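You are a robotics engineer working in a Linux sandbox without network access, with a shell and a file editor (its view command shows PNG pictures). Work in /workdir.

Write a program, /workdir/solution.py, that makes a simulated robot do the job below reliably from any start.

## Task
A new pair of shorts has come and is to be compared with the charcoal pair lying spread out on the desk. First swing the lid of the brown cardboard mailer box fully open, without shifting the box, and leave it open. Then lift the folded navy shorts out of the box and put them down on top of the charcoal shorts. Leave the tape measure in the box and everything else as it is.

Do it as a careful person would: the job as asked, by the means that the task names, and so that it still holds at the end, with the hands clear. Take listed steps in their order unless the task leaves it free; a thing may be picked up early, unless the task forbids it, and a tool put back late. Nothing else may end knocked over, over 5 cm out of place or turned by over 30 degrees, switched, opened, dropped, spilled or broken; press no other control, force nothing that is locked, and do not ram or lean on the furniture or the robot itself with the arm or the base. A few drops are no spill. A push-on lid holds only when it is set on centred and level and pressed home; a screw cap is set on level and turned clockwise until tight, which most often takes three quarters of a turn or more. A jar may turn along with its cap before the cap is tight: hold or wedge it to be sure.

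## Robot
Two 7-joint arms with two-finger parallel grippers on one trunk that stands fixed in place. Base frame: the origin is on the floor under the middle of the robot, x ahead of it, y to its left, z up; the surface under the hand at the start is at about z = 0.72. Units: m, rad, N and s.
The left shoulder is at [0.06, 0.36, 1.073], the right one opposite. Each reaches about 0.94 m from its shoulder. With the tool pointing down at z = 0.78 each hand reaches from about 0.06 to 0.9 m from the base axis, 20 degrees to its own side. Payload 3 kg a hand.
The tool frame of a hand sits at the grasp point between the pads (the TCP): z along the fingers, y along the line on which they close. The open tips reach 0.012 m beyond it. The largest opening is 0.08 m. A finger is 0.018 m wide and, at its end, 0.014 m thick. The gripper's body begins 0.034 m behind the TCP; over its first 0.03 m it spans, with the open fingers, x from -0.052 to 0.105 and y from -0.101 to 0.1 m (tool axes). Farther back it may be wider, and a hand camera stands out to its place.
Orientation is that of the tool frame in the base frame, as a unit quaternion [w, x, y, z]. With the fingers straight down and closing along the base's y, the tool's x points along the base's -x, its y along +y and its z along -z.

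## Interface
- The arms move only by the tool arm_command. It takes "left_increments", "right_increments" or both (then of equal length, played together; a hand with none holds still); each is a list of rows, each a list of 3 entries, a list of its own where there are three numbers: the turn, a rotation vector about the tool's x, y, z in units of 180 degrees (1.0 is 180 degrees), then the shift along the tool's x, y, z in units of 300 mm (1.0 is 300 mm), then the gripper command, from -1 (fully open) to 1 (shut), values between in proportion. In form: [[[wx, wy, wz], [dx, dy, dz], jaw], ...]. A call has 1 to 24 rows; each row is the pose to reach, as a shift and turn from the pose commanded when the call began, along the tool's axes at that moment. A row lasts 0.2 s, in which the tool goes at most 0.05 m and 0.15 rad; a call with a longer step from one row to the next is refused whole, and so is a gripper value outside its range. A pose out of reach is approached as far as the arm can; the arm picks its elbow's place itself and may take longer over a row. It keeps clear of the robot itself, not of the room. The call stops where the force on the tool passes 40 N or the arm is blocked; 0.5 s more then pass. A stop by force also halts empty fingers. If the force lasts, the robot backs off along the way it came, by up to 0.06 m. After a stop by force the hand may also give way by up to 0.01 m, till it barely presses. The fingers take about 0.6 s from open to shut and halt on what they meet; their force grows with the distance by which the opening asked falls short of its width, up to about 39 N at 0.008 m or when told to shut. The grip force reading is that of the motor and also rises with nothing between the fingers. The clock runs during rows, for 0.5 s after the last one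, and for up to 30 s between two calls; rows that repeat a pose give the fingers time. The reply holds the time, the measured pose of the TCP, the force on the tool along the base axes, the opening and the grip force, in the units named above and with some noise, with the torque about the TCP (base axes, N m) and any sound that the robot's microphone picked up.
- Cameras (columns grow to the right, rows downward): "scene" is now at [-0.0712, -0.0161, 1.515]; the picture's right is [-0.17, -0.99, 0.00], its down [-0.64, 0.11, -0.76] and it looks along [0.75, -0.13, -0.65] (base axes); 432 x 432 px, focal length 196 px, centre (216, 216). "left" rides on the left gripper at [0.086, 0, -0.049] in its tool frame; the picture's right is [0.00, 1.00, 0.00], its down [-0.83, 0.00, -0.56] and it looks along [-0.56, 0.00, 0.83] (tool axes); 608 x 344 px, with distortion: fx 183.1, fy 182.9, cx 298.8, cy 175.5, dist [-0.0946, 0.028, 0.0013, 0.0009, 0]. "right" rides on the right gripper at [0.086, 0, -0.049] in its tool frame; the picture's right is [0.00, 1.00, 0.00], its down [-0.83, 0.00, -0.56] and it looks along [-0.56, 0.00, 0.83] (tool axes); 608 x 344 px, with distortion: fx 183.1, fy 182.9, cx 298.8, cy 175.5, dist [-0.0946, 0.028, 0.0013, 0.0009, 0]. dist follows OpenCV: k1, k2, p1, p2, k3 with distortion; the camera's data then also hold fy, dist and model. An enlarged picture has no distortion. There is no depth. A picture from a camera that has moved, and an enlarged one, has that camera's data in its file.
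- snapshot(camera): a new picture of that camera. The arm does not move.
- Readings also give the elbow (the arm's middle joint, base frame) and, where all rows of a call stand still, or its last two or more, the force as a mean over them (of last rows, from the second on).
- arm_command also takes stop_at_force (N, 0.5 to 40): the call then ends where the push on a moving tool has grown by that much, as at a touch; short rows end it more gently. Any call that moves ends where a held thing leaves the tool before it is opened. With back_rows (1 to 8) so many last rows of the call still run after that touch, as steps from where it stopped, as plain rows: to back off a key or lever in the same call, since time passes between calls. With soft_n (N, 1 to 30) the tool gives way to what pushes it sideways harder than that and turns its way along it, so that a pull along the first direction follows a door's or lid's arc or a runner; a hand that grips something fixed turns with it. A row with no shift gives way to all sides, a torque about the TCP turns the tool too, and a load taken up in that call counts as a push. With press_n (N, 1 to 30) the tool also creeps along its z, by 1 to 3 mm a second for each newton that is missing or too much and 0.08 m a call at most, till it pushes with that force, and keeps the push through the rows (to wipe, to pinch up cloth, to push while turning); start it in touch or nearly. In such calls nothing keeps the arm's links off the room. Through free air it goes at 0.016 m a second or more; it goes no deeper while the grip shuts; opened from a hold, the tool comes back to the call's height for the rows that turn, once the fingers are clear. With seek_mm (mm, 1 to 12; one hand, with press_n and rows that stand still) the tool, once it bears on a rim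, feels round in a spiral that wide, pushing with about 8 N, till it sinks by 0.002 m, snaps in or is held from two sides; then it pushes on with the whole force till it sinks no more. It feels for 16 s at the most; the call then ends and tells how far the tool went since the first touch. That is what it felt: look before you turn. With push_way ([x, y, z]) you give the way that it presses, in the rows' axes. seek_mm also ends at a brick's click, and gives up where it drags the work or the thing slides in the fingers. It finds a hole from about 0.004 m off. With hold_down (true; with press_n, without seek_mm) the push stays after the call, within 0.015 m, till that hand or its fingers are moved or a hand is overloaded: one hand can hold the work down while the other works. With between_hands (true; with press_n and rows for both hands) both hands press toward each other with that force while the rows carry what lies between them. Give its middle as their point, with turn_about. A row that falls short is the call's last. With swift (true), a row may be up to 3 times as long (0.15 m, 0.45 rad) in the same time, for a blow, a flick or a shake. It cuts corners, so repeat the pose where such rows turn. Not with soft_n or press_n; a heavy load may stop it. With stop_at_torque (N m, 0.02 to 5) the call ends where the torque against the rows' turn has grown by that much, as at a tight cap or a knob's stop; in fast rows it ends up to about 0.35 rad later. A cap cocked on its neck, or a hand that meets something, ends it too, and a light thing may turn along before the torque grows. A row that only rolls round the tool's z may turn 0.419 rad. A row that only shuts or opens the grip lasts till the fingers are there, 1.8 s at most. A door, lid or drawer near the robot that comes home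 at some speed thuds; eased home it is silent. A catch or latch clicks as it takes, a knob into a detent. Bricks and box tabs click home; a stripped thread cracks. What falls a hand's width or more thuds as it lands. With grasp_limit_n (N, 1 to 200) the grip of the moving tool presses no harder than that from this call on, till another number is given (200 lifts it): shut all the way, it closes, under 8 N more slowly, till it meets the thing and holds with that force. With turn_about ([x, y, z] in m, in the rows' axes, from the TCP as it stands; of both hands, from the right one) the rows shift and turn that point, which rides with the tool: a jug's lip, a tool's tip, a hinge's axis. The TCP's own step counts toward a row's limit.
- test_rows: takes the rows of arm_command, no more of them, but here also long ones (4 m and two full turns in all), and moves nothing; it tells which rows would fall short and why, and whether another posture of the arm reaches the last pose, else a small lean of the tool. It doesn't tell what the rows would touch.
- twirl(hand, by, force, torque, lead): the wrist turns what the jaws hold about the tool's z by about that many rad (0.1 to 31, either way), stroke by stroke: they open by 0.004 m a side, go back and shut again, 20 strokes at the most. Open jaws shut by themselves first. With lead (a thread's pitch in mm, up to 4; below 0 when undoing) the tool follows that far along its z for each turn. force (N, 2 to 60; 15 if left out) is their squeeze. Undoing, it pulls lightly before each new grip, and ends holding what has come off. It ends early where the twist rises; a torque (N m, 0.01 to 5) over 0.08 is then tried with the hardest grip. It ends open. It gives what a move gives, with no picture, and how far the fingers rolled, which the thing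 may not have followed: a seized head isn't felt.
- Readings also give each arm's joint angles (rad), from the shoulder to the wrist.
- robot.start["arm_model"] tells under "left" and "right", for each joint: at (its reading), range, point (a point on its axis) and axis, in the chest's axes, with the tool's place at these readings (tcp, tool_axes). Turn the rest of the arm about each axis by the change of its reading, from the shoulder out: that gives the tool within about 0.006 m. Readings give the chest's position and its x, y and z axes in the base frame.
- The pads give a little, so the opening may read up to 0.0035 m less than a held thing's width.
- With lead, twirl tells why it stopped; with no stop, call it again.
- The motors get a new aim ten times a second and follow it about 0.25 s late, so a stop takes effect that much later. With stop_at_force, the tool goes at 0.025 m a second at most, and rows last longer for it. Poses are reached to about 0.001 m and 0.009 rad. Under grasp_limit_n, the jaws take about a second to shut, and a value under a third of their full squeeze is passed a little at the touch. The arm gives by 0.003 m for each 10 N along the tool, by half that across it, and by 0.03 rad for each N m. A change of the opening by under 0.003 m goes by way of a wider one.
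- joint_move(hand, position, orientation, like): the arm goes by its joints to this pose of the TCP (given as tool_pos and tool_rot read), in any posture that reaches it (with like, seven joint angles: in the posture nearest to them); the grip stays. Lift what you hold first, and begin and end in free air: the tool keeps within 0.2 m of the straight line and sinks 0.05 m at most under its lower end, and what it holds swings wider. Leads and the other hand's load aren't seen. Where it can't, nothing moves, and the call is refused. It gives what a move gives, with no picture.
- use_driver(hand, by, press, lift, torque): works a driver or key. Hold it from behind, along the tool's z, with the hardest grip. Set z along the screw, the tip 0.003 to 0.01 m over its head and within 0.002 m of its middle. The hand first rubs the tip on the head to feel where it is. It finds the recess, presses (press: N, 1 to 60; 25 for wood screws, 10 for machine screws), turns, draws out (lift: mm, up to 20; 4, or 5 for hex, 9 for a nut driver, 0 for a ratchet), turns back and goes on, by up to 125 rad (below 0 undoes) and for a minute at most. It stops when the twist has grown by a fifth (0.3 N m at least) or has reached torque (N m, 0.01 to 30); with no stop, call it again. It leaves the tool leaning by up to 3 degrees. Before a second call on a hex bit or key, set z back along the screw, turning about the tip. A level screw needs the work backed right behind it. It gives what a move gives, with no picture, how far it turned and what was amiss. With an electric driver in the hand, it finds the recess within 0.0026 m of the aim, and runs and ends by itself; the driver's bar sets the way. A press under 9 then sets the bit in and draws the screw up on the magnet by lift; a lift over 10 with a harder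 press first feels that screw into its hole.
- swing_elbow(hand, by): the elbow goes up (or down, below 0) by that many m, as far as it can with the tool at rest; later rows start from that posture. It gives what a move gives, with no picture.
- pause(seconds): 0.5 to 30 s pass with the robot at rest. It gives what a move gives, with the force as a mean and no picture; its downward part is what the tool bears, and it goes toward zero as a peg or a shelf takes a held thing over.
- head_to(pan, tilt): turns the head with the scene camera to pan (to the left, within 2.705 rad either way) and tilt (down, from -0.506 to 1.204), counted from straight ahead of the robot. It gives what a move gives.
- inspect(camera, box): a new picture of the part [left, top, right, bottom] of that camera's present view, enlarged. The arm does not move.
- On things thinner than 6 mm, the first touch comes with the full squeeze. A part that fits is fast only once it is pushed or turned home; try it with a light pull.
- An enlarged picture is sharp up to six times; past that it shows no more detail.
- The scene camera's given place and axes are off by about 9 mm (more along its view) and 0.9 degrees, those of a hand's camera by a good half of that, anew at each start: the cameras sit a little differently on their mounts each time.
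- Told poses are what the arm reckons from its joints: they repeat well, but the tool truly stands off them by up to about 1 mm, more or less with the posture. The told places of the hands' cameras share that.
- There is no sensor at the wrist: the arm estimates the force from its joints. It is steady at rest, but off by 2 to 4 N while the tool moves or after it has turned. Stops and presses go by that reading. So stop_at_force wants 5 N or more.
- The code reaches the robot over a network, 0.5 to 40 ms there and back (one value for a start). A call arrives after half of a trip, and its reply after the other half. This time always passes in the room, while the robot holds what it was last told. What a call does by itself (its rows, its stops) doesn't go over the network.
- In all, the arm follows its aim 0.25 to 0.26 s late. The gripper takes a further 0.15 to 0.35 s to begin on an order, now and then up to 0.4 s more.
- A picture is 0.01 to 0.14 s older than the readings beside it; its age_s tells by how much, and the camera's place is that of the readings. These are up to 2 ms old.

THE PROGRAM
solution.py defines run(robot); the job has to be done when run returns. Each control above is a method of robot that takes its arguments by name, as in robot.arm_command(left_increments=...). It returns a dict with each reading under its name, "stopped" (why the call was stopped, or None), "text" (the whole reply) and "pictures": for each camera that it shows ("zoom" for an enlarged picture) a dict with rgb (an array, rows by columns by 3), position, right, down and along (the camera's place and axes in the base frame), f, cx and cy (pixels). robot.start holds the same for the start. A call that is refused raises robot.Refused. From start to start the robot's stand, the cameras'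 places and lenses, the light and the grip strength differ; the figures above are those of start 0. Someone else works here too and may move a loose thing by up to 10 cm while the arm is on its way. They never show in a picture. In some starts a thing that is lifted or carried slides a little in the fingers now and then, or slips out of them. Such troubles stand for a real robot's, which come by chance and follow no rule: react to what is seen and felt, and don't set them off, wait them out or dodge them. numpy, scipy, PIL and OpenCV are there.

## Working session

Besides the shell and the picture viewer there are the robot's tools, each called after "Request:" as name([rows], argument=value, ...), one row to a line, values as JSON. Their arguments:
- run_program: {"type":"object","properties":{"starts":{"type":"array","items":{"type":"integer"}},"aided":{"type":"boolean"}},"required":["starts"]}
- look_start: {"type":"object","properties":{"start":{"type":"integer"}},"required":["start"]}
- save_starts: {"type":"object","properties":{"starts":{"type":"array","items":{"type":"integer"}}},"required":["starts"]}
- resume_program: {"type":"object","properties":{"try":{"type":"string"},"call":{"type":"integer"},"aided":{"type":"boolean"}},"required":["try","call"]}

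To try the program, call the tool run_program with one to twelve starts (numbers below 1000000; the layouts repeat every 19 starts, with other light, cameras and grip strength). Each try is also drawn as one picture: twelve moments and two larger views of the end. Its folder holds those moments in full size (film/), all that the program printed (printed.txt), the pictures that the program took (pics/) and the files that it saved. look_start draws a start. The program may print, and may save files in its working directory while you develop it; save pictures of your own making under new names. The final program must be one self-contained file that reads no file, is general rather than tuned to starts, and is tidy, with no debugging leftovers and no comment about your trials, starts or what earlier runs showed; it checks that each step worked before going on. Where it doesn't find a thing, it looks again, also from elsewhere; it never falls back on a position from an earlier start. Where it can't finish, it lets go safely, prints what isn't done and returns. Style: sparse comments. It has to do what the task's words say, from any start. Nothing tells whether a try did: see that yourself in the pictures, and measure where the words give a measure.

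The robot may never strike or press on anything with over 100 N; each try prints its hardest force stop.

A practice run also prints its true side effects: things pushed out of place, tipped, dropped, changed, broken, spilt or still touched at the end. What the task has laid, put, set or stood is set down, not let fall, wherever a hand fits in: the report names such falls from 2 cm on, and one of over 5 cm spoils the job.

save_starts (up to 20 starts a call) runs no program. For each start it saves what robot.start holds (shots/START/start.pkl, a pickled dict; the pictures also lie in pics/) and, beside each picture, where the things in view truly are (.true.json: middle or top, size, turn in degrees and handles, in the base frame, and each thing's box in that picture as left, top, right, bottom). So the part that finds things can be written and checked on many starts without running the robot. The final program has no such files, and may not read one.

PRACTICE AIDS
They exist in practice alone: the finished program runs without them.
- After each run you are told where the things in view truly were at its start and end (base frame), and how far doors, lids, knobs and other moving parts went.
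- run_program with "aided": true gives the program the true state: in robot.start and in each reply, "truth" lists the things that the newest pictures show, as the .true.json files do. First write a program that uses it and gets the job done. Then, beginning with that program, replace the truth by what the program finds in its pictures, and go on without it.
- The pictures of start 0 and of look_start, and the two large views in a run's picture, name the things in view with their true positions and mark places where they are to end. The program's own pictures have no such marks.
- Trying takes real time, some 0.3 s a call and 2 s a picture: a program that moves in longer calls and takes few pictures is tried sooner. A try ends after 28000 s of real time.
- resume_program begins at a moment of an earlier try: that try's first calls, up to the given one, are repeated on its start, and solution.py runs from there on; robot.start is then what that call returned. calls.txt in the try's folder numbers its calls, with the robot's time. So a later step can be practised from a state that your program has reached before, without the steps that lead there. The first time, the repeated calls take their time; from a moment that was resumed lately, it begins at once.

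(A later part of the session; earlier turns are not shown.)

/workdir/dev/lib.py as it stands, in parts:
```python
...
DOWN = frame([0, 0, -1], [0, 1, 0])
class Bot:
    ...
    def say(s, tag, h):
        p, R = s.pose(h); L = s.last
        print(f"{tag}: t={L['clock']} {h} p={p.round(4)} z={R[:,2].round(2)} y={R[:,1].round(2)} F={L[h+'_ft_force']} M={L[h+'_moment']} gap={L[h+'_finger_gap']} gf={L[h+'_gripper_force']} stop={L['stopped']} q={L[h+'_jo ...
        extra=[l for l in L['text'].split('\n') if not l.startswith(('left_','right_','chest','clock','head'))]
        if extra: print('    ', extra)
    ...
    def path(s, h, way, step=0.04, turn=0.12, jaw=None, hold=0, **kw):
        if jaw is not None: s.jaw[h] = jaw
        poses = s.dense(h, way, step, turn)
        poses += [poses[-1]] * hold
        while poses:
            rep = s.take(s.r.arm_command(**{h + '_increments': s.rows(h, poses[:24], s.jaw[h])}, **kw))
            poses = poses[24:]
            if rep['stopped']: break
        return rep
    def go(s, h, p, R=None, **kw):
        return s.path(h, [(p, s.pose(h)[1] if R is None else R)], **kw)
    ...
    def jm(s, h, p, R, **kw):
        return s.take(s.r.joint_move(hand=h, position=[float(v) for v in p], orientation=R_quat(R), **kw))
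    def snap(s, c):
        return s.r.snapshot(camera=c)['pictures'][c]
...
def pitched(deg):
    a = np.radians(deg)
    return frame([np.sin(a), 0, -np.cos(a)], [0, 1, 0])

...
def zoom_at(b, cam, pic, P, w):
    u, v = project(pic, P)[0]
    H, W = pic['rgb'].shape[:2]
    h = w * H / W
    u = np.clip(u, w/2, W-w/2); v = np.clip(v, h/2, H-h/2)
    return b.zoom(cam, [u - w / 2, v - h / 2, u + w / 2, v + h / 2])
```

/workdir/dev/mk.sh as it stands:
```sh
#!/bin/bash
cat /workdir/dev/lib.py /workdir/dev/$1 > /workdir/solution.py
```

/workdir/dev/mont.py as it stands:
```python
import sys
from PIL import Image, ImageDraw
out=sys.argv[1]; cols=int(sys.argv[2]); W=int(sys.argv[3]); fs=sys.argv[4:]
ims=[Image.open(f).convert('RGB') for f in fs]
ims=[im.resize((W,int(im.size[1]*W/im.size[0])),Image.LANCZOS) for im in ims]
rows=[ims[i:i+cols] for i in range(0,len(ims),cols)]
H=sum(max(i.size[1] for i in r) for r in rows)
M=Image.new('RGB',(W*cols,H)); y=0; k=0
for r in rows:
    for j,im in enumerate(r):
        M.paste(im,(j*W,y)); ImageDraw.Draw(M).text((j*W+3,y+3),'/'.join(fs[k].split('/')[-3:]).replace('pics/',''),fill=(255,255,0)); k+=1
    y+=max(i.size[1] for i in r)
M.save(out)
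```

Request:
run_program(starts=[0], aided=true)

```text
start 0: the program crashed; ended at 6 s after 6 calls; force stops 0; side effects: none; picture: runs/004_start0/film.png
truly, at the start (base frame, m): mailer lid middle [0.627, 0.05, 0.812], turned to -0.0 degrees (shut 0.0, open 112.0); charcoal shorts middle [0.739, -0.533, 0.723], its own corners (two of the hem, then the upper outer ends) [[0.495, -0.848, 0.722], [0.672, -0.356, 0.726], [0.975, -0.331, 0.722], [0.975, -0.73, 0.724]], the middle of its top edge [0.974, -0.53, 0.729], 100% lying open
truly, at the end (base frame, m): mailer lid middle [0.627, 0.05, 0.812], turned to -0.0 degrees (shut 0.0, open 112.0); charcoal shorts middle [0.739, -0.533, 0.723], its own corners (two of the hem, then the upper outer ends) [[0.495, -0.848, 0.722], [0.672, -0.356, 0.726], [0.975, -0.331, 0.722], [0.975, -0.73, 0.724]], the middle of its top edge [0.974, -0.53, 0.729], 100% lying open; wide desk drawer middle [0.434, 0.045, 0.614], slid to 0.0 (shut 0.0, open 0.328); mailer box middle [0.65, 0.05, 0.767], turned -90.0 degrees
truly, parts that move: mailer lid turns from 0 (shut) to 112 (open) degrees: -0 at the start, -0 to -0 on the way, -0 at the end; wide desk drawer slides from 0 (shut) to 328 (open) mm: 0 at the start, 0 to 0 on the way, 0 at the end
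 0.722], [0.64, -0.228, 0.731], [0.495, -0.848, 0.722]], 'top_z': 0.743, 'own_corners': [[0.495, -0.848, 0.722], [0.672, -0.356, 0.726], [0.975, -0.331, 0.722], [0.975, -0.73, 0.724]], 'lies_open': 1.0, 'neck': [0.974, -0.53, 0.729]}]
a: t=2.8 left p=[0.42   0.1412 0.9503] z=[ 0.77  0.   -0.64] y=[0. 1. 0.] F=[2.8, -0.7, 2.7] M=[0.04, 0.47, 0.02] gap=0.0 gf=29.4 stop=None q=[-0.675, -0.815, 1.388, 2.979, -0.421, -0.351, 1.363]
     ["left joints allow a turn about the tool's z of: [0.349, -2.094]"]
b: t=4.2 left p=[0.4285 0.1404 0.863 ] z=[ 0.76  0.   -0.65] y=[-0.  1.  0.] F=[2.0, -2.2, 1.3] M=[0.1, 0.15, 0.0] gap=0.0 gf=29.4 stop=None q=[-1.058, -0.935, 1.922, 2.904, -0.091, -0.576, 1.323]
     ['left hand out of reach, approached as far as the arm can: row 3 (row 3: joint 6 at its end (1 is at the shoulder); short by 0.027 m and 0.0 rad)', "left joints allow a turn about the tool's z of: [5.061, -1.047]"]
[ 0.01497762  0.         -0.00081905]
c: t=4.9 left p=[0.4298 0.1414 0.8587] z=[ 0.76  0.01 -0.65] y=[-0.01  1.    0.  ] F=[2.1, -2.3, 1.9] M=[0.01, 0.18, 0.13] gap=0.0 gf=29.7 stop=None q=[-1.07, -0.946, 1.941, 2.897, -0.08, -0.576, 1.333]
     ['left hand out of reach, approached as far as the arm can: row 1 (row 1: joint 6 at its end (1 is at the shoulder); short by 0.006 m and 0.0 rad)', "left joints allow a turn about the tool's z of: [5.061, -1.047]"]
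Traceback (most recent call last):
  File "solution.py", line 112, in run
    b.go('left', np.array([0.479, y, 0.750]) - off, R, step=0.003, hold=2); b.say('d', 'left')
    ~~~~^^^^^^^^^^^^^^^^^^^^^^^^^^^^^^^^^^^^^^^^^^^^^^^^^^^^^^^^^^^^^^^^^^
  File "solution.py", line 58, in go
    return s.path(h, [(p, s.pose(h)[1] if R is None else R)], **kw)
           ~~~~~~^^^^^^^^^^^^^^^^^^^^^^^^^^^^^^^^^^^^^^^^^^^^^^^^^^
  File "solution.py", line 53, in path
    rep = s.take(s.r.arm_command(**{h + '_increments': s.rows(h, poses[:24], s.jaw[h])}, **kw))
                 ~~~~~~~~~~~~~~~^^^^^^^^^^^^^^^^^^^^^^^^^^^^^^^^^^^^^^^^^^^^^^^^^^^^^^^^^^^^^^
Refused: row 1 steps farther than a row can; nothing moved
```

```bash
cd /workdir; cat > dev/kin.py <<'EOF'
import numpy as np, pickle
from scipy.spatial.transform import Rotation as Rot
from scipy.optimize import least_squares
from lib import frame, pitched, DOWN
st = pickle.load(open('/workdir/shots/0/start.pkl','rb'))
C = np.array(st['chest position'])
def rod(a, t):
    K = np.array([[0,-a[2],a[1]],[a[2],0,-a[0]],[-a[1],a[0],0]])
    return np.eye(3)+np.sin(t)*K+(1-np.cos(t))*K@K
class Arm:
    def __init__(s, h):
        m = st['arm_model'][h]
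        s.at=np.array(m['at']); s.lo,s.hi=np.array(m['range']).T
        s.pt=np.array(m['point'])+C; s.ax=np.array(m['axis']); s.ax/=np.linalg.norm(s.ax,axis=1)[:,None]
        s.tcp=np.array(m['tcp'])+C; s.R=np.array(m['tool_axes']).T
    def fk(s,q,full=False):
        R=np.eye(3); t=np.zeros(3); P=[];A=[]
        for i in range(7):
            P.append(R@s.pt[i]+t); A.append(R@s.ax[i])
            r=rod(s.ax[i],q[i]-s.at[i]); t=t+R@(s.pt[i]-r@s.pt[i]); R=R@r
        p=R@s.tcp+t
        if full: return p,R@s.R,np.array(P),np.array(A)
        return p,R@s.R
    def ik(s,p,R,q0,it=60,center=0.3):
        q=np.array(q0,float); mid=(s.lo+s.hi)/2; half=(s.hi-s.lo)/2
        for k in range(it):
            pp,RR,P,A=s.fk(q,True)
            e=np.r_[p-pp,0.3*Rot.from_matrix(R@RR.T).as_rotvec()]
            J=np.vstack([np.cross(A,pp-P).T,0.3*A.T])
            Ji=J.T@np.linalg.inv(J@J.T+1e-4*np.eye(6))
            x=(q-mid)/half
            g=-center*np.sign(x)*np.abs(x)**9*(k<it-10)
            dq=Ji@e+(np.eye(7)-np.linalg.pinv(J)@J)@g
            dq*=min(1,0.3/np.abs(dq).max())
            q=np.clip(q+dq,s.lo,s.hi)
        return q,np.linalg.norm(e),np.minimum(q-s.lo,s.hi-q).min()
    def sols(s,p,R,n=12,seed=0):
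        rng=np.random.default_rng(seed); out=[]
        for k in range(n):
            q,e,m=s.ik(np.array(p),R,s.at if k==0 else rng.uniform(s.lo,s.hi))
            if e<1e-3: out.append((m,q,s.fk(q,True)[2][3]))
        return sorted(out,key=lambda t:-t[0])
L=Arm('left'); Rr=Arm('right')
def aim(pitch,yaw,roll=0):
    return Rot.from_euler('z',yaw,degrees=True).as_matrix()@pitched(pitch)@Rot.from_euler('z',roll,degrees=True).as_matrix()
EOF
cd dev; python3 - <<'EOF'
from kin import *
np.set_printoptions(precision=2,suppress=True,linewidth=200)
print(L.fk([-1.058, -0.935, 1.922, 2.904, -0.091, -0.576, 1.323]))
for x in (0.415,0.465):
 for y in (0.14,0.05,-0.05):
  for pitch in (35,50,65):
    S=L.sols([x,y,0.75],aim(pitch,0),n=10)
    print(x,y,pitch,[(round(m,2),q,e) for m,q,e in S[:1]])
EOF
```

```text
(array([0.43, 0.14, 0.86]), array([[-0.65, -0.  ,  0.76],
       [ 0.  ,  1.  ,  0.  ],
       [-0.76,  0.  , -0.65]]))
0.415 0.14 35 [(np.float64(0.39), array([ 1.12,  0.5 , -0.48,  2.46, -2.48,  0.29, -3.08]), array([0.19, 0.18, 1.32]))]
0.415 0.14 50 [(np.float64(0.46), array([ 1.36,  0.55, -0.57,  2.55, -2.4 ,  0.59, -2.96]), array([0.15, 0.15, 1.31]))]
0.415 0.14 65 [(np.float64(0.52), array([-1.12, -1.05,  2.22,  2.52, -2.24,  0.47, -2.5 ]), array([-0.01,  0.06,  1.19]))]
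0.415 0.05 35 [(np.float64(0.59), array([ 1.55,  0.73, -0.77,  2.24, -2.27,  0.04, -3.  ]), array([0.12, 0.11, 1.27]))]
0.415 0.05 50 [(np.float64(0.68), array([ 1.83,  0.87, -0.89,  2.31, -2.19,  0.22, -2.85]), array([0.05, 0.08, 1.24]))]
0.415 0.05 65 [(np.float64(0.67), array([ 2.01,  1.01, -0.92,  2.37, -1.95,  0.42, -2.87]), array([-0.01,  0.07,  1.2 ]))]
0.415 -0.05 35 [(np.float64(0.22), array([ 1.82,  1.13, -1.02,  1.88, -2.18, -0.36, -2.74]), array([0.05, 0.05, 1.17]))]
0.415 -0.05 50 [(np.float64(0.41), array([-1.04, -1.21,  2.25,  2.35,  0.36, -0.16,  1.3 ]), array([-0.04,  0.06,  1.14]))]
0.415 -0.05 65 [(np.float64(0.38), array([ 1.94,  0.99, -0.85,  2.18, -1.6 ,  0.44, -3.27]), array([0.01, 0.06, 1.2 ]))]
0.465 0.14 35 [(np.float64(0.36), array([ 0.82,  0.51, -0.29,  2.35, -2.43,  0.29, -3.29]), array([0.23, 0.21, 1.31]))]
0.465 0.14 50 [(np.float64(0.38), array([ 1.23,  0.59, -0.55,  2.44, -2.48,  0.54, -2.98]), array([0.18, 0.15, 1.3 ]))]
0.465 0.14 65 [(np.float64(0.53), array([ 1.73,  0.92, -0.83,  2.45, -2.33,  0.62, -2.66]), array([0.07, 0.07, 1.22]))]
0.465 0.05 35 [(np.float64(0.55), array([ 1.41,  0.77, -0.73,  2.12, -2.31, -0.  , -3.04]), array([0.16, 0.11, 1.26]))]
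0.465 0.05 50 [(np.float64(0.64), array([ 1.56,  0.79, -0.76,  2.24, -2.22,  0.3 , -3.01]), array([0.12, 0.09, 1.25]))]
0.465 0.05 65 [(np.float64(0.67), array([ 1.88,  1.06, -0.93,  2.26, -2.07,  0.39, -2.81]), array([0.03, 0.05, 1.18]))]
0.465 -0.05 35 [(np.float64(0.41), array([-1.1 , -1.32,  2.18,  2.08,  1.58,  0.31,  0.07]), array([-0.03,  0.05,  1.11]))]
0.465 -0.05 50 [(np.float64(0.26), array([-1.32, -1.1 ,  2.14,  2.05, -1.56, -0.01, -3.39]), array([0.05, 0.05, 1.18]))]
0.465 -0.05 65 [(np.float64(0.43), array([-1.18, -1.21,  2.13,  2.07, -1.57,  0.21, -3.22]), array([0.01, 0.05, 1.14]))]
```

```bash
cd /workdir/dev; python3 - <<'EOF'
from kin import *
np.set_printoptions(precision=2,suppress=True,linewidth=200)
def swivel(A,q):
    p,R,P,_=A.fk(q,True); s=P[0]; w=P[4]; e=P[3]
    a=(w-s)/np.linalg.norm(w-s); up=np.array([0,0,1.])-a*a[2]; up/=np.linalg.norm(up); lf=np.cross(up,a)
    return np.degrees(np.arctan2((e-s)@lf,(e-s)@up))
rng=np.random.default_rng(0)
for x,y in [(0.44,0.15),(0.44,0.05),(0.44,-0.05),(0.49,0.15),(0.49,0.05)]:
  for roll in (90,-90):
    out=[]
    for k in range(120):
        q,e,m=L.ik(np.array([x,y,0.80]),aim(56,0,roll),rng.uniform(L.lo,L.hi),it=30,center=0)
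        if e<1e-3: out.append((swivel(L,q),m,q))
    print(x,y,roll,len(out))
    for lo in range(-180,180,30):
        c=[o for o in out if lo<=o[0]<lo+30]
        if c:
            o=max(c,key=lambda o:o[1]); 
            if o[1]>0.1: print('   ',round(o[0]),round(o[1],2),o[2],L.fk(o[2],True)[2][3])
EOF
```

```text
0.44 0.15 90 36
    -86 0.14 [-0.73 -1.59  2.18  2.51  2.64  0.32 -2.21] [-0.13  0.1   1.02]
    -16 0.42 [ 1.44  0.42 -0.72  2.62 -2.4   0.65  1.66] [0.14 0.18 1.34]
    4 0.37 [ 0.41  0.31  0.22  2.67 -2.4   0.88  1.37] [0.21 0.27 1.35]
    36 0.31 [-0.62  0.7   1.08  2.73 -2.53  1.24  0.96] [0.29 0.43 1.29]
    60 0.16 [ 2.27 -1.08 -1.99  2.77 -2.7   1.44  0.65] [0.31 0.54 1.19]
0.44 0.15 -90 33
    -84 0.16 [ 2.39  1.57 -0.97  2.51  2.67  0.31  0.88] [-0.12  0.09  1.03]
    -22 0.44 [-1.53 -0.51  2.28  2.6  -2.42  0.58 -1.38] [0.11 0.16 1.32]
    2 0.38 [ 0.54  0.3   0.1   2.66 -2.4   0.86 -1.75] [0.2  0.26 1.35]
    34 0.31 [-0.58  0.66  1.06  2.73 -2.51  1.21 -2.15] [0.29 0.42 1.3 ]
    62 0.15 [ 2.26 -1.1  -1.99  2.77 -2.71  1.45 -2.51] [0.31 0.54 1.19]
0.44 0.05 90 54
    -65 0.23 [ 2.21  1.36 -0.99  2.22  2.63  0.   -2.45] [-0.07  0.06  1.1 ]
    -47 0.16 [ 1.99  0.93 -1.09  2.33 -2.21  0.17  1.91] [0.01 0.08 1.23]
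    -14 0.6 [ 1.4   0.47 -0.54  2.44 -2.09  0.62  1.42] [0.14 0.16 1.32]
    3 0.57 [ 0.72  0.4   0.12  2.47 -2.13  0.85  1.26] [0.2  0.22 1.33]
    37 0.5 [-0.25  0.74  1.01  2.53 -2.3   1.28  0.96] [0.32 0.35 1.28]
    72 0.25 [ 2.55 -1.3  -1.95  2.6  -2.62  1.65  0.58] [0.36 0.47 1.13]
0.44 0.05 -90 57
    -68 0.33 [ 2.24  1.4  -0.98  2.25  2.47  0.04  0.91] [-0.09  0.07  1.08]
    -41 0.68 [-1.21 -0.84  2.1   2.35 -2.15  0.24 -1.36] [0.03 0.09 1.25]
    -15 0.6 [ 1.45  0.49 -0.59  2.43 -2.09  0.6  -1.71] [0.13 0.16 1.32]
    5 0.56 [ 0.61  0.4   0.22  2.48 -2.14  0.88 -1.9 ] [0.21 0.23 1.33]
    59 0.38 [-0.49  1.1   1.17  2.58 -2.49  1.53 -2.41] [0.36 0.43 1.19]
    62 0.35 [-0.52  1.15  1.18  2.58 -2.52  1.56 -2.45] [0.36 0.44 1.17]
0.44 -0.05 90 47
    -61 0.51 [ 2.09  1.17 -1.19  2.24 -1.25 -0.06  1.12] [-0.02  0.06  1.17]
    -34 0.83 [ 1.82  0.79 -0.88  2.2  -1.65  0.32  1.25] [0.06 0.09 1.26]
    -2 0.8 [ 1.05  0.52 -0.08  2.23 -1.87  0.77  1.13] [0.18 0.16 1.31]
    13 0.79 [ 0.57  0.56  0.41  2.25 -1.97  0.98  1.06] [0.24 0.21 1.3 ]
    31 0.76 [ 0.15  0.74  0.84  2.28 -2.1   1.22  0.95] [0.3  0.26 1.27]
0.44 -0.05 -90 54
    -65 0.44 [-1.   -1.23  1.95  2.32 -0.82 -0.13 -2.39] [-0.04  0.06  1.15]
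    -40 0.81 [ 1.9   0.87 -0.98  2.2  -1.6   0.23 -1.88] [0.04 0.08 1.24]
    -28 0.83 [ 1.73  0.72 -0.78  2.21 -1.7   0.4  -1.9 ] [0.08 0.1  1.27]
    8 0.79 [ 0.7   0.54  0.28  2.25 -1.94  0.92 -2.06] [0.22 0.19 1.3 ]
    34 0.74 [ 0.1   0.78  0.88  2.28 -2.12  1.26 -2.21] [0.31 0.27 1.26]
    65 0.45 [-0.23  1.23  1.19  2.33 -2.41  1.63 -2.47] [0.38 0.36 1.15]
0.49 0.15 90 26
    -83 0.15 [-0.94 -1.57  2.11  2.4   2.71  0.34 -2.42] [-0.07  0.06  1.03]
    0 0.4 [ 0.58  0.36 -0.02  2.53 -2.46  0.77  1.39] [0.22 0.26 1.34]
    25 0.35 [-0.4   0.56  0.87  2.59 -2.51  1.03  1.04] [0.28 0.39 1.31]
    32 0.33 [-0.54  0.65  0.97  2.6  -2.54  1.1   0.96] [0.29 0.42 1.3 ]
    62 0.14 [-0.89  1.13  1.15  2.65 -2.72  1.36  0.56] [0.31 0.55 1.18]
0.49 0.15 -90 29
    -82 0.14 [-0.94 -1.56  2.11  2.4   2.72  0.33  0.7 ] [-0.07  0.06  1.04]
    -12 0.39 [ 1.12  0.42 -0.51  2.5  -2.47  0.65 -1.57] [0.18 0.2  1.33]
    3 0.4 [ 0.39  0.36  0.16  2.54 -2.46  0.81 -1.81] [0.23 0.28 1.34]
    32 0.32 [-0.54  0.66  0.97  2.6  -2.54  1.1  -2.19] [0.29 0.42 1.29]
    62 0.14 [ 2.24 -1.14 -1.99  2.65 -2.73  1.36 -2.59] [0.31 0.55 1.17]
0.49 0.05 90 45
    -73 0.24 [ 2.15  1.49 -1.02  2.18  2.39  0.12 -2.16] [-0.06  0.06  1.05]
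    -57 0.1 [ 1.9   1.16 -0.92  2.51  0.34 -0.47 -0.41] [0.02 0.05 1.15]
    -4 0.69 [ 0.89  0.46 -0.14  2.35 -2.17  0.71  1.28] [0.2  0.2  1.32]
    5 0.67 [ 0.55  0.46  0.19  2.37 -2.2   0.82  1.19] [0.23 0.24 1.32]
    38 0.5 [-0.3   0.79  0.98  2.43 -2.36  1.22  0.87] [0.33 0.37 1.26]
    63 0.3 [-0.56  1.19  1.17  2.48 -2.56  1.48  0.6 ] [0.36 0.46 1.16]
0.49 0.05 -90 51
    -70 0.28 [ 2.12  1.44 -1.02  2.16  2.48  0.09  0.85] [-0.05  0.05  1.07]
    -32 0.68 [ 1.65  0.74 -0.89  2.27 -2.19  0.34 -1.5 ] [0.1  0.1  1.27]
    -25 0.7 [ 1.52  0.64 -0.76  2.29 -2.16  0.43 -1.61] [0.13 0.13 1.29]
    5 0.66 [ 0.54  0.46  0.2   2.37 -2.2   0.82 -1.95] [0.23 0.24 1.32]
    31 0.54 [-0.19  0.7   0.9   2.42 -2.32  1.14 -2.2 ] [0.31 0.34 1.28]
    66 0.27 [-0.58  1.23  1.18  2.48 -2.59  1.5  -2.57] [0.36 0.47 1.15]
```

```bash
cd /workdir; python3 - <<'EOF'
s=open('dev/lib.py').read()
s=s.replace("            if rep['stopped']: break","            if rep['stopped'] or 'out of reach' in rep['text']: break")
s+='''
def aim(pitch, yaw=0, roll=0):
    return Rot.from_euler('z', yaw, degrees=True).as_matrix() @ pitched(pitch) @ Rot.from_euler('z', roll, degrees=True).as_matrix()

def truth(b, cam='scene'):
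    rep = b.r.snapshot(camera=cam)
    for t in rep.get('truth', []):
        if t['name'] in ('mailer lid',): print('    lid', t['now'], t['pivot'])
        elif t['name'] in ('mailer box',) or 'navy' in t['name'] or 'tape' in t['name']: print('    ', {k: v for k, v in t.items() if k != 'box'})
    return rep['pictures'][cam]
'''
s=s.replace("if not l.startswith(('left_','right_','chest','clock','head'))","if not l.startswith(('left_','right_','chest','clock','head','left joints','right joints'))")
open('dev/lib.py','w').write(s)
EOF
cat > dev/e3.py <<'EOF'

def run(robot):
    b = Bot(robot)
    R = aim(58, 0, -90)
    y = 0.07
    off = 0.012 * R[:, 2] + 0.04 * R[:, 1]
    print(off)
    b.go('right', [0.5, -0.33, 1.0], aim(10, 60, 0)); b.say('r', 'right')
    b.jm('left', [0.42, y, 0.98], R, like=[0.61,0.2,0.22,2.48,-2.14,0.88,-1.9]); b.say('a', 'left')
    b.go('left', np.array([0.42, y, 0.80]) - off, R); b.say('b', 'left')
    b.snap('left')
    b.go('left', np.array([0.44, y, 0.762]) - off, R, step=0.01); b.say('c', 'left')
    b.go('right', [0.47, -0.22, 0.81], aim(20, 90, 0)); b.say('r', 'right')
    p = b.snap('right'); zoom_at(b, 'right', p, [0.43, y, 0.79], 160)
    b.go('left', np.array([0.470, y, 0.762]) - off, R, step=0.01); b.say('c', 'left')
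    b.go('left', np.array([0.4795, y, 0.762]) - off, R, step=0.003, hold=2); b.say('d', 'left')
    p = b.snap('left'); zoom_at(b, 'left', p, [0.478, y, 0.76], 120)
    p = b.snap('right'); zoom_at(b, 'right', p, [0.47, y, 0.77], 80)
    truth(b)
    b.go('left', np.array([0.4795, y, 0.79]) - off, R, step=0.006, hold=2); b.say('e', 'left')
    b.snap('left'); truth(b)
    b.go('left', np.array([0.4795, y, 0.83]) - off, R, step=0.01, hold=2); b.say('f', 'left')
    b.snap('left'); truth(b)
EOF
dev/mk.sh e3.py
```

```text
(no output)
```

Request:
run_program(starts=[0], aided=true)

```text
start 0: the program ran to its end; ended at 18 s after 21 calls; force stops 0; side effects: mailer lid is still touched; picture: runs/005_start0/film.png
truly, at the start (base frame, m): mailer lid middle [0.627, 0.05, 0.812], turned to -0.0 degrees (shut 0.0, open 112.0); charcoal shorts middle [0.739, -0.533, 0.723], its own corners (two of the hem, then the upper outer ends) [[0.495, -0.848, 0.722], [0.672, -0.356, 0.726], [0.975, -0.331, 0.722], [0.975, -0.73, 0.724]], the middle of its top edge [0.974, -0.53, 0.729], 100% lying open
truly, at the end (base frame, m): mailer lid middle [0.631, 0.05, 0.85], turned to 11.5 degrees (shut 0.0, open 112.0); charcoal shorts middle [0.739, -0.533, 0.723], its own corners (two of the hem, then the upper outer ends) [[0.495, -0.848, 0.722], [0.672, -0.356, 0.726], [0.975, -0.331, 0.722], [0.975, -0.73, 0.724]], the middle of its top edge [0.974, -0.53, 0.729], 100% lying open; mailer box middle [0.651, 0.05, 0.767], turned -90.0 degrees; wide desk drawer middle [0.434, 0.045, 0.614], slid to 0.0 (shut 0.0, open 0.328)
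truly, parts that move: mailer lid turns from 0 (shut) to 112 (open) degrees: -0 at the start, -0 to 11.5 on the way, 11.5 at the end; wide desk drawer slides from 0 (shut) to 328 (open) mm: 0 at the start, 0 to 0 on the way, 0 at the end
[-1.10201934e-02  8.88178420e-18 -4.02809550e-02]
r: t=2.3 right p=[ 0.4996 -0.3297  1.0008] z=[ 0.08  0.15 -0.99] y=[-0.87  0.5   0.  ] F=[0.2, 1.5, -0.2] M=[0.12, 0.17, 0.02] gap=0.08 gf=0.0 stop=None q=[0.326, -0.274, -0.298, 2.583, 0.101, 0.735, -1.087]
a: t=6.7 left p=[0.4197 0.0698 0.9793] z=[ 0.85 -0.   -0.53] y=[-0.53  0.   -0.85] F=[2.0, 4.0, 2.9] M=[-0.21, -0.11, -0.49] gap=0.08 gf=0.0 stop=None q=[0.442, -0.211, 0.363, 2.688, -1.791, 0.621, -2.316]
b: t=8.0 left p=[0.4301 0.0695 0.8411] z=[ 0.85 -0.   -0.53] y=[-0.53 -0.01 -0.85] F=[0.2, 3.8, 2.2] M=[-0.25, -0.11, -0.52] gap=0.08 gf=0.1 stop=None q=[0.449, 0.257, 0.375, 2.59, -2.126, 0.892, -1.936]
c: t=9.5 left p=[0.4511 0.0708 0.8021] z=[ 0.85 -0.   -0.53] y=[-0.53  0.01 -0.85] F=[0.5, 3.3, 2.9] M=[-0.19, -0.17, -0.51] gap=0.08 gf=0.1 stop=None q=[0.443, 0.407, 0.337, 2.512, -2.22, 0.941, -1.901]
r: t=11.2 right p=[ 0.4695 -0.2203  0.8096] z=[ 0.    0.34 -0.94] y=[-1.  0. -0.] F=[1.3, 0.7, -1.5] M=[0.54, 0.12, -0.01] gap=0.08 gf=0.1 stop=None q=[0.527, 0.255, -0.187, 2.559, 1.096, 0.422, -2.251]
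c: t=12.6 left p=[0.4817 0.0699 0.8018] z=[ 0.85  0.01 -0.53] y=[-0.53  0.   -0.85] F=[-0.3, 3.3, 2.3] M=[-0.21, -0.17, -0.53] gap=0.08 gf=0.1 stop=None q=[0.422, 0.442, 0.309, 2.442, -2.248, 0.916, -1.925]
d: t=14.1 left p=[0.4903 0.0699 0.802 ] z=[ 0.85 -0.   -0.53] y=[-0.53 -0.   -0.85] F=[0.4, 4.2, 2.1] M=[-0.33, 0.03, -0.48] gap=0.08 gf=0.1 stop=None q=[0.412, 0.447, 0.3, 2.423, -2.267, 0.892, -1.93]
    lid 0.0 [0.82, 0.05, 0.815]
     {'name': 'mailer box', 'centre': [0.65, 0.05, 0.767], 'size': [0.4, 0.34, 0.095], 'yaw': -90.0, 'tilt': 0, 'foot_top_z': [0.72, 0.815]}
e: t=16.0 left p=[0.4906 0.0705 0.8306] z=[ 0.85 -0.   -0.53] y=[-0.53 -0.   -0.85] F=[0.3, 3.3, 1.3] M=[-0.08, -0.1, -0.5] gap=0.08 gf=0.0 stop=None q=[0.403, 0.361, 0.304, 2.45, -2.227, 0.841, -1.97]
    lid 5.0 [0.821, 0.049, 0.815]
     {'name': 'mailer box', 'centre': [0.651, 0.05, 0.767], 'size': [0.4, 0.34, 0.095], 'yaw': -90.0, 'tilt': 0, 'foot_top_z': [0.72, 0.815]}
f: t=17.8 left p=[0.4901 0.0697 0.8703] z=[ 0.85 -0.   -0.53] y=[-0.53 -0.   -0.85] F=[0.7, 4.0, 1.6] M=[-0.19, -0.04, -0.57] gap=0.08 gf=0.0 stop=None q=[0.398, 0.244, 0.309, 2.482, -2.168, 0.778, -2.035]
    lid 11.5 [0.821, 0.049, 0.815]
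     {'name': 'mailer box', 'centre': [0.651, 0.05, 0.767], 'size': [0.4, 0.34, 0.095], 'yaw': -90.0, 'tilt': 0, 'foot_top_z': [0.72, 0.815]}
```

```bash
cd /workdir; R=runs/005_start0/pics; python3 dev/mont.py pics/m.png 3 608 $(ls $R/*.png | grep -v 000_ | head -12)
```

```text
(no output)
```

View /workdir/pics/m.png

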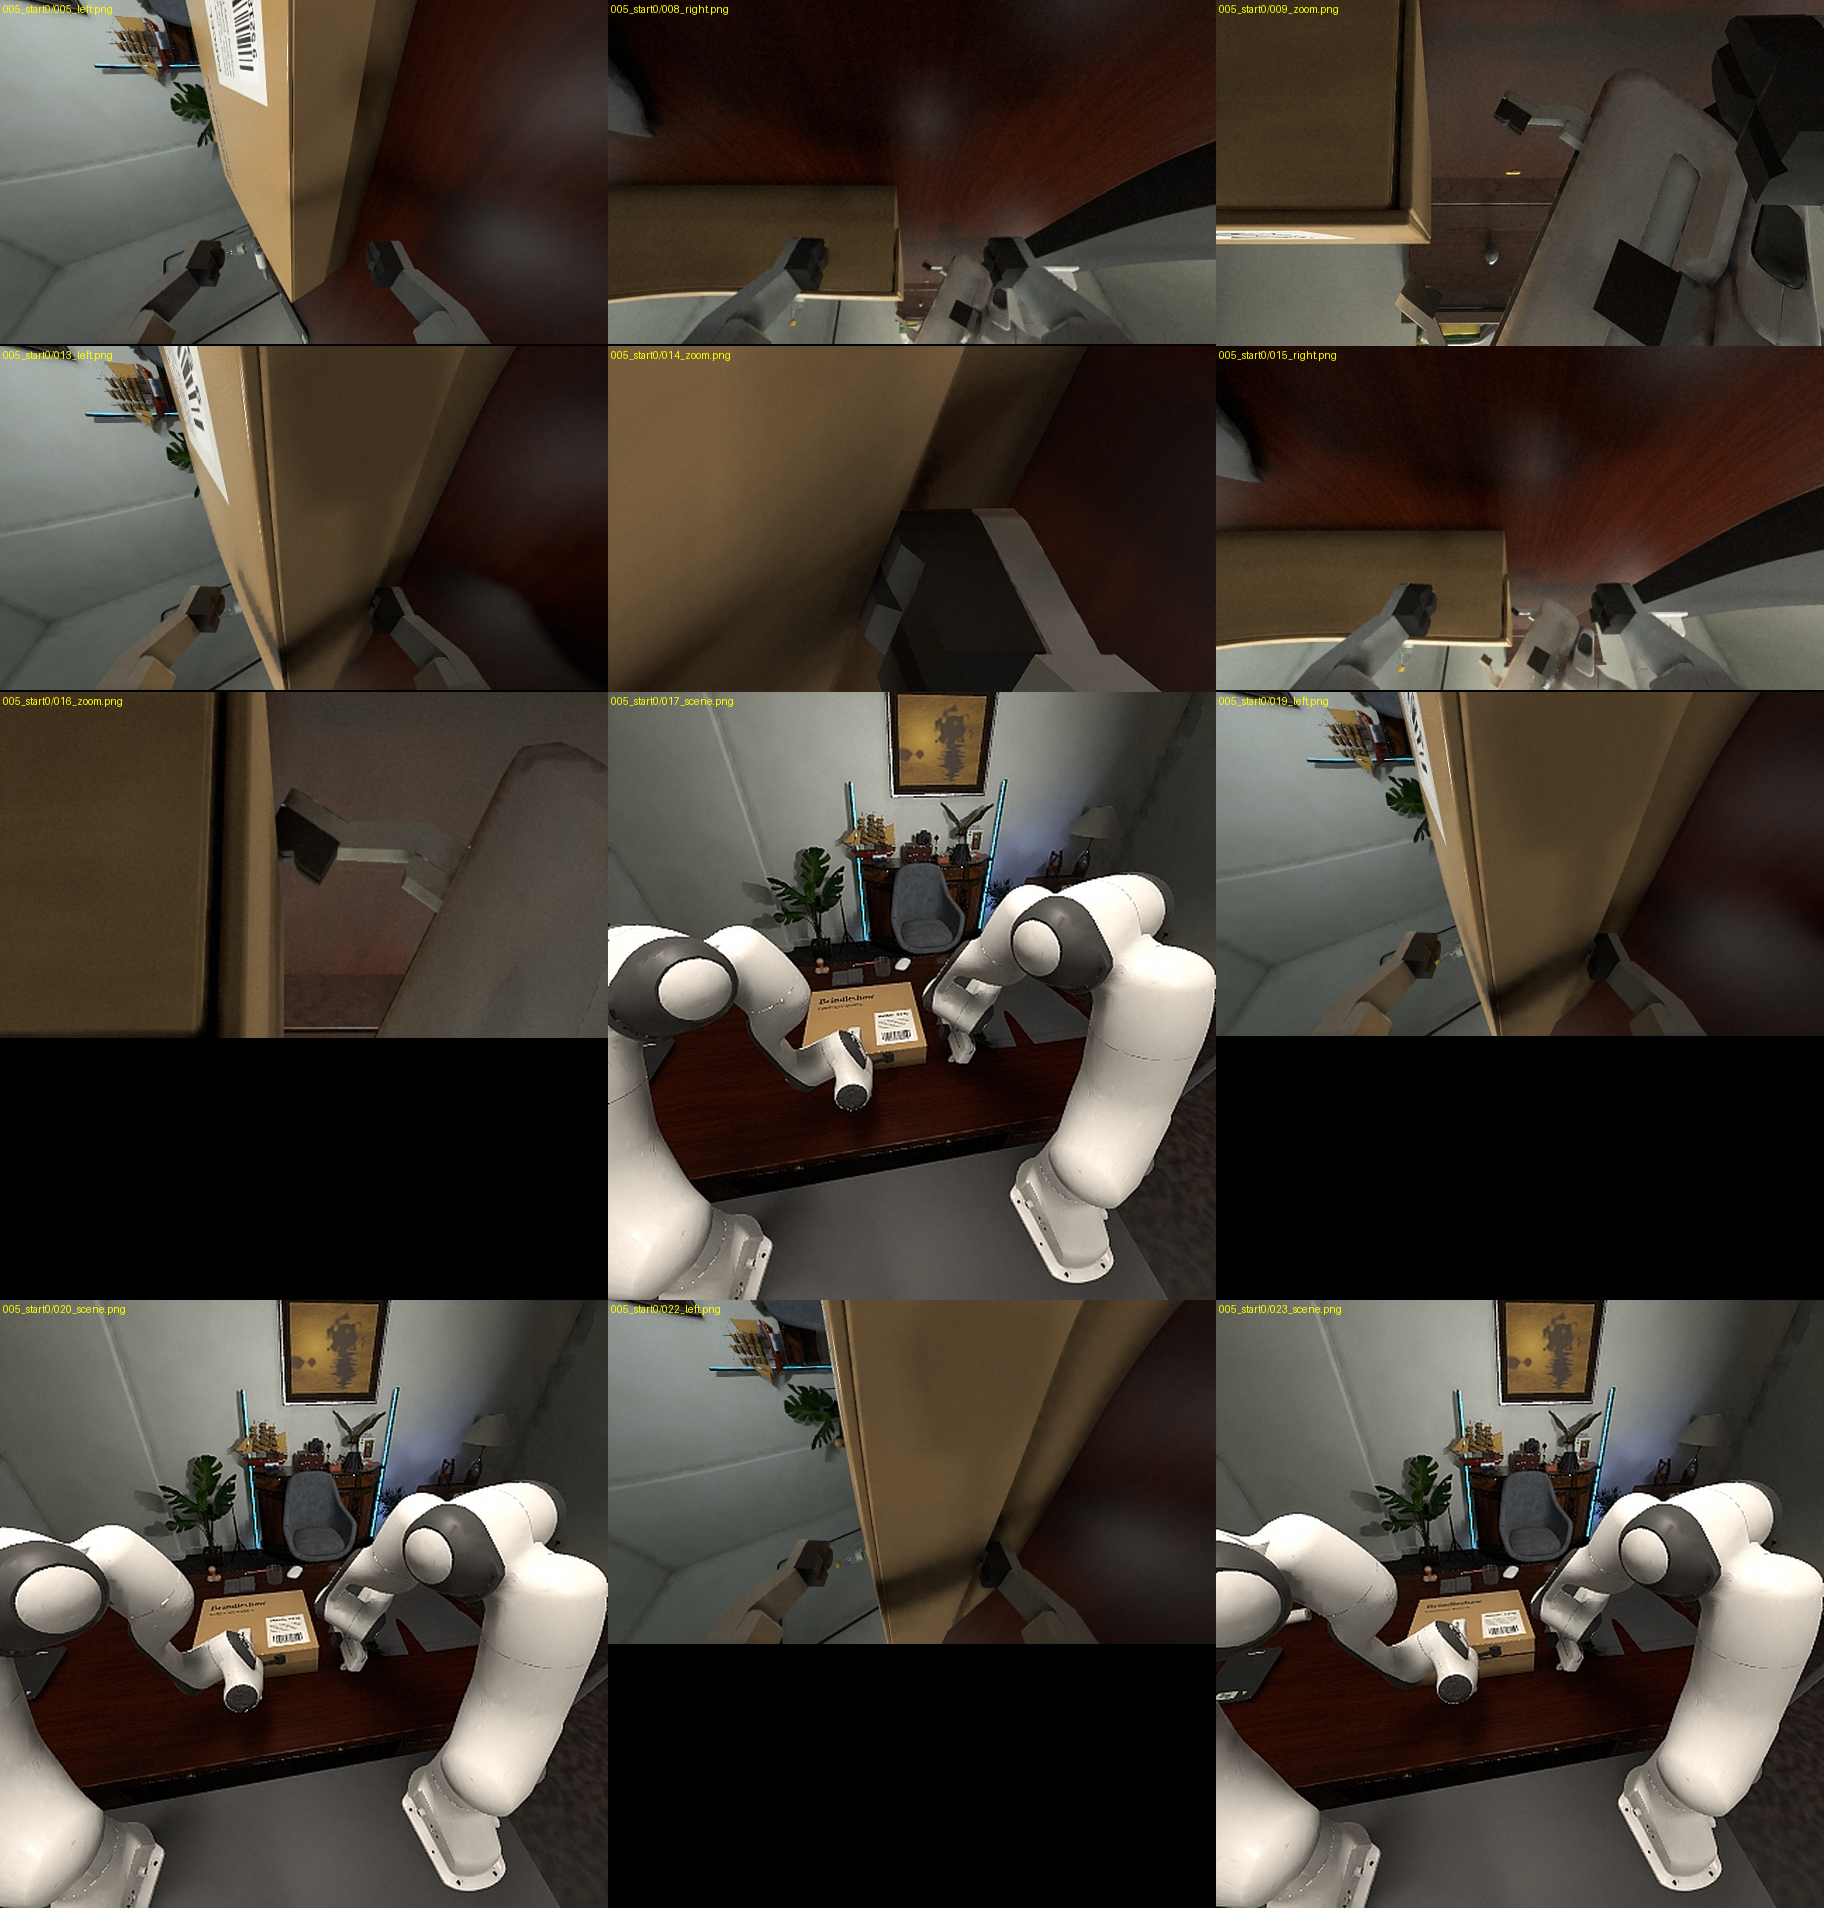

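```bash
cd /workdir; cat runs/005_start0/calls.txt | tail -4; cat > dev/e4.py <<'EOF'

PIV = np.array([0.821, 0.07, 0.815])
def lidpt(th, r, n):
    t = np.radians(th)
    return PIV + r * np.array([-np.cos(t), 0, np.sin(t)]) + n * np.array([np.sin(t), 0, np.cos(t)])
def hook(th, a, depth, back=0.0):
    R = aim(a, 0, -90)
    E = lidpt(th, 0.3435, -0.047 - back)
    return E - (0.012 - depth) * R[:, 2] - 0.04 * R[:, 1], R

def run(robot):
    b = Bot(robot)
    b.go('right', [0.45, -0.33, 0.95], aim(60, 60, 0)); b.say('r', 'right')
    b.path('left', [hook(14, 58, 0.010), hook(20, 58, 0.014), hook(30, 60, 0.014)], step=0.02); b.say('30', 'left')
    truth(b, 'left'); truth(b, 'right')
    b.path('left', [hook(25, 60, 0.014)], step=0.01, hold=3); b.say('25', 'left')
    truth(b, 'left')
    b.path('left', [hook(t, 62, 0.014) for t in (30, 40, 50, 60)], step=0.02); b.say('60', 'left')
    truth(b, 'left'); truth(b, 'right')
    b.path('left', [hook(55, 62, 0.014)], step=0.01, hold=3); b.say('55', 'left')
    truth(b, 'left')
    b.path('left', [hook(t, 62, 0.014) for t in (60, 70, 80)], step=0.02); b.say('80', 'left')
    truth(b, 'left'); truth(b, 'right')
    b.path('left', [hook(75, 62, 0.014)], step=0.01, hold=3); b.say('75', 'left')
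    truth(b, 'left')
    for t in (85, 95, 100, 105, 110):
        b.path('left', [hook(t, 66, 0.014)], step=0.01, hold=3); b.say(str(t), 'left')
        truth(b, 'left')
    truth(b, 'right'); truth(b)
EOF
dev/mk.sh e4.py
```

```text
18 16.0 s snapshot
19 17.8 s arm_command
20 17.8 s snapshot
21 17.8 s snapshot
```

Request:
resume_program(try="005_start0", call=21, aided=true)

```text
start 0: the program ran to its end; ended at 43 s after 28 calls; force stops 0; side effects: mailer lid is still touched; picture: runs/006_start0/film.png
truly, at the start (base frame, m): mailer lid middle [0.627, 0.05, 0.812], turned to -0.0 degrees (shut 0.0, open 112.0); charcoal shorts middle [0.739, -0.533, 0.723], its own corners (two of the hem, then the upper outer ends) [[0.495, -0.848, 0.722], [0.672, -0.356, 0.726], [0.975, -0.331, 0.722], [0.975, -0.73, 0.724]], the middle of its top edge [0.974, -0.53, 0.729], 100% lying open
truly, at the end (base frame, m): mailer lid middle [0.888, 0.047, 0.998], turned to 110.2 degrees (shut 0.0, open 112.0); navy shorts middle [0.657, 0.065, 0.734], its own corners (two of the hem, then the upper outer ends) [[0.547, 0.244, 0.726], [0.547, 0.234, 0.731], [0.539, 0.115, 0.738], [0.544, 0.124, 0.74]], the middle of its top edge [0.548, -0.075, 0.737], 30% lying open; charcoal shorts middle [0.739, -0.533, 0.723], its own corners (two of the hem, then the upper outer ends) [[0.495, -0.848, 0.722], [0.672, -0.356, 0.726], [0.975, -0.331, 0.722], [0.975, -0.73, 0.724]], the middle of its top edge [0.974, -0.53, 0.729], 100% lying open; tape measure middle [0.514, -0.11, 0.757], turned -90.0 degrees
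truly, parts that move: mailer lid turns from 0 (shut) to 112 (open) degrees: -0 at the start, -0 to 110.2 on the way, 110.2 at the end; wide desk drawer slides from 0 (shut) to 328 (open) mm: 0 at the start, 0 to 0 on the way, 0 at the end
, 0.567, 0.195, 1.312, -1.297, 0.394, -3.382]
    lid 100.8 [0.822, 0.049, 0.816]
     {'name': 'navy shorts', 'centre': [0.654, 0.065, 0.735], 'corners': [[0.766, -0.069, 0.727], [0.764, 0.211, 0.725], [0.544, 0.244, 0.726], [0.546, -0.075, 0.737]], 'top_z': 0.765, 'own_corners': [[0.544, 0.244, 0.726], [0.544, 0.234, 0.731], [0.535, 0.115, 0.738], [0.541, 0.124, 0.74]], 'lies_open': 0.3, 'neck': [0.546, -0.075, 0.737]}
105: t=41.6 left p=[0.8832 0.0701 1.1948] z=[ 0.91  0.   -0.41] y=[-0.41  0.   -0.91] F=[-0.9, 4.3, -0.8] M=[-0.17, -0.2, -0.52] gap=0.08 gf=0.3 stop=None q=[0.188, 0.689, 0.223, 1.143, -1.227, 0.417, -3.499]
    lid 106.0 [0.823, 0.049, 0.816]
     {'name': 'navy shorts', 'centre': [0.655, 0.065, 0.735], 'corners': [[0.767, -0.069, 0.728], [0.765, 0.211, 0.726], [0.544, 0.244, 0.726], [0.546, -0.074, 0.737]], 'top_z': 0.766, 'own_corners': [[0.544, 0.244, 0.726], [0.544, 0.234, 0.731], [0.536, 0.116, 0.738], [0.542, 0.124, 0.74]], 'lies_open': 0.3, 'neck': [0.546, -0.074, 0.737]}
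110: t=43.4 left p=[0.9122 0.0692 1.1895] z=[ 0.92 -0.01 -0.4 ] y=[-0.4  -0.   -0.92] F=[0.4, 4.9, 0.2] M=[-0.05, -0.12, -0.72] gap=0.08 gf=0.0 stop=None q=[0.185, 0.834, 0.26, 0.942, -1.157, 0.436, -3.625]
    lid 110.2 [0.825, 0.048, 0.815]
     {'name': 'navy shorts', 'centre': [0.657, 0.065, 0.734], 'corners': [[0.769, -0.07, 0.727], [0.768, 0.21, 0.725], [0.547, 0.244, 0.726], [0.548, -0.075, 0.737]], 'top_z': 0.765, 'own_corners': [[0.547, 0.244, 0.726], [0.547, 0.234, 0.731], [0.539, 0.115, 0.738], [0.544, 0.124, 0.74]], 'lies_open': 0.3, 'neck': [0.548, -0.075, 0.737]}
    lid 110.2 [0.825, 0.048, 0.815]
     {'name': 'navy shorts', 'centre': [0.657, 0.065, 0.734], 'corners': [[0.769, -0.07, 0.727], [0.768, 0.21, 0.725], [0.547, 0.244, 0.726], [0.548, -0.075, 0.737]], 'top_z': 0.765, 'own_corners': [[0.547, 0.244, 0.726], [0.547, 0.234, 0.731], [0.539, 0.115, 0.738], [0.544, 0.124, 0.74]], 'lies_open': 0.3, 'neck': [0.548, -0.075, 0.737]}
    lid 110.2 [0.825, 0.048, 0.815]
     {'name': 'navy shorts', 'centre': [0.657, 0.065, 0.734], 'corners': [[0.769, -0.07, 0.727], [0.768, 0.21, 0.725], [0.547, 0.244, 0.726], [0.548, -0.075, 0.737]], 'top_z': 0.765, 'own_corners': [[0.547, 0.244, 0.726], [0.547, 0.234, 0.731], [0.539, 0.115, 0.738], [0.544, 0.124, 0.74]], 'lies_open': 0.3, 'neck': [0.548, -0.075, 0.737]}
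     {'name': 'tape measure', 'centre': [0.514, -0.11, 0.757], 'size': [0.072, 0.032, 0.067], 'yaw': -90.0, 'tilt': 1, 'foot_top_z': [0.724, 0.791]}
```

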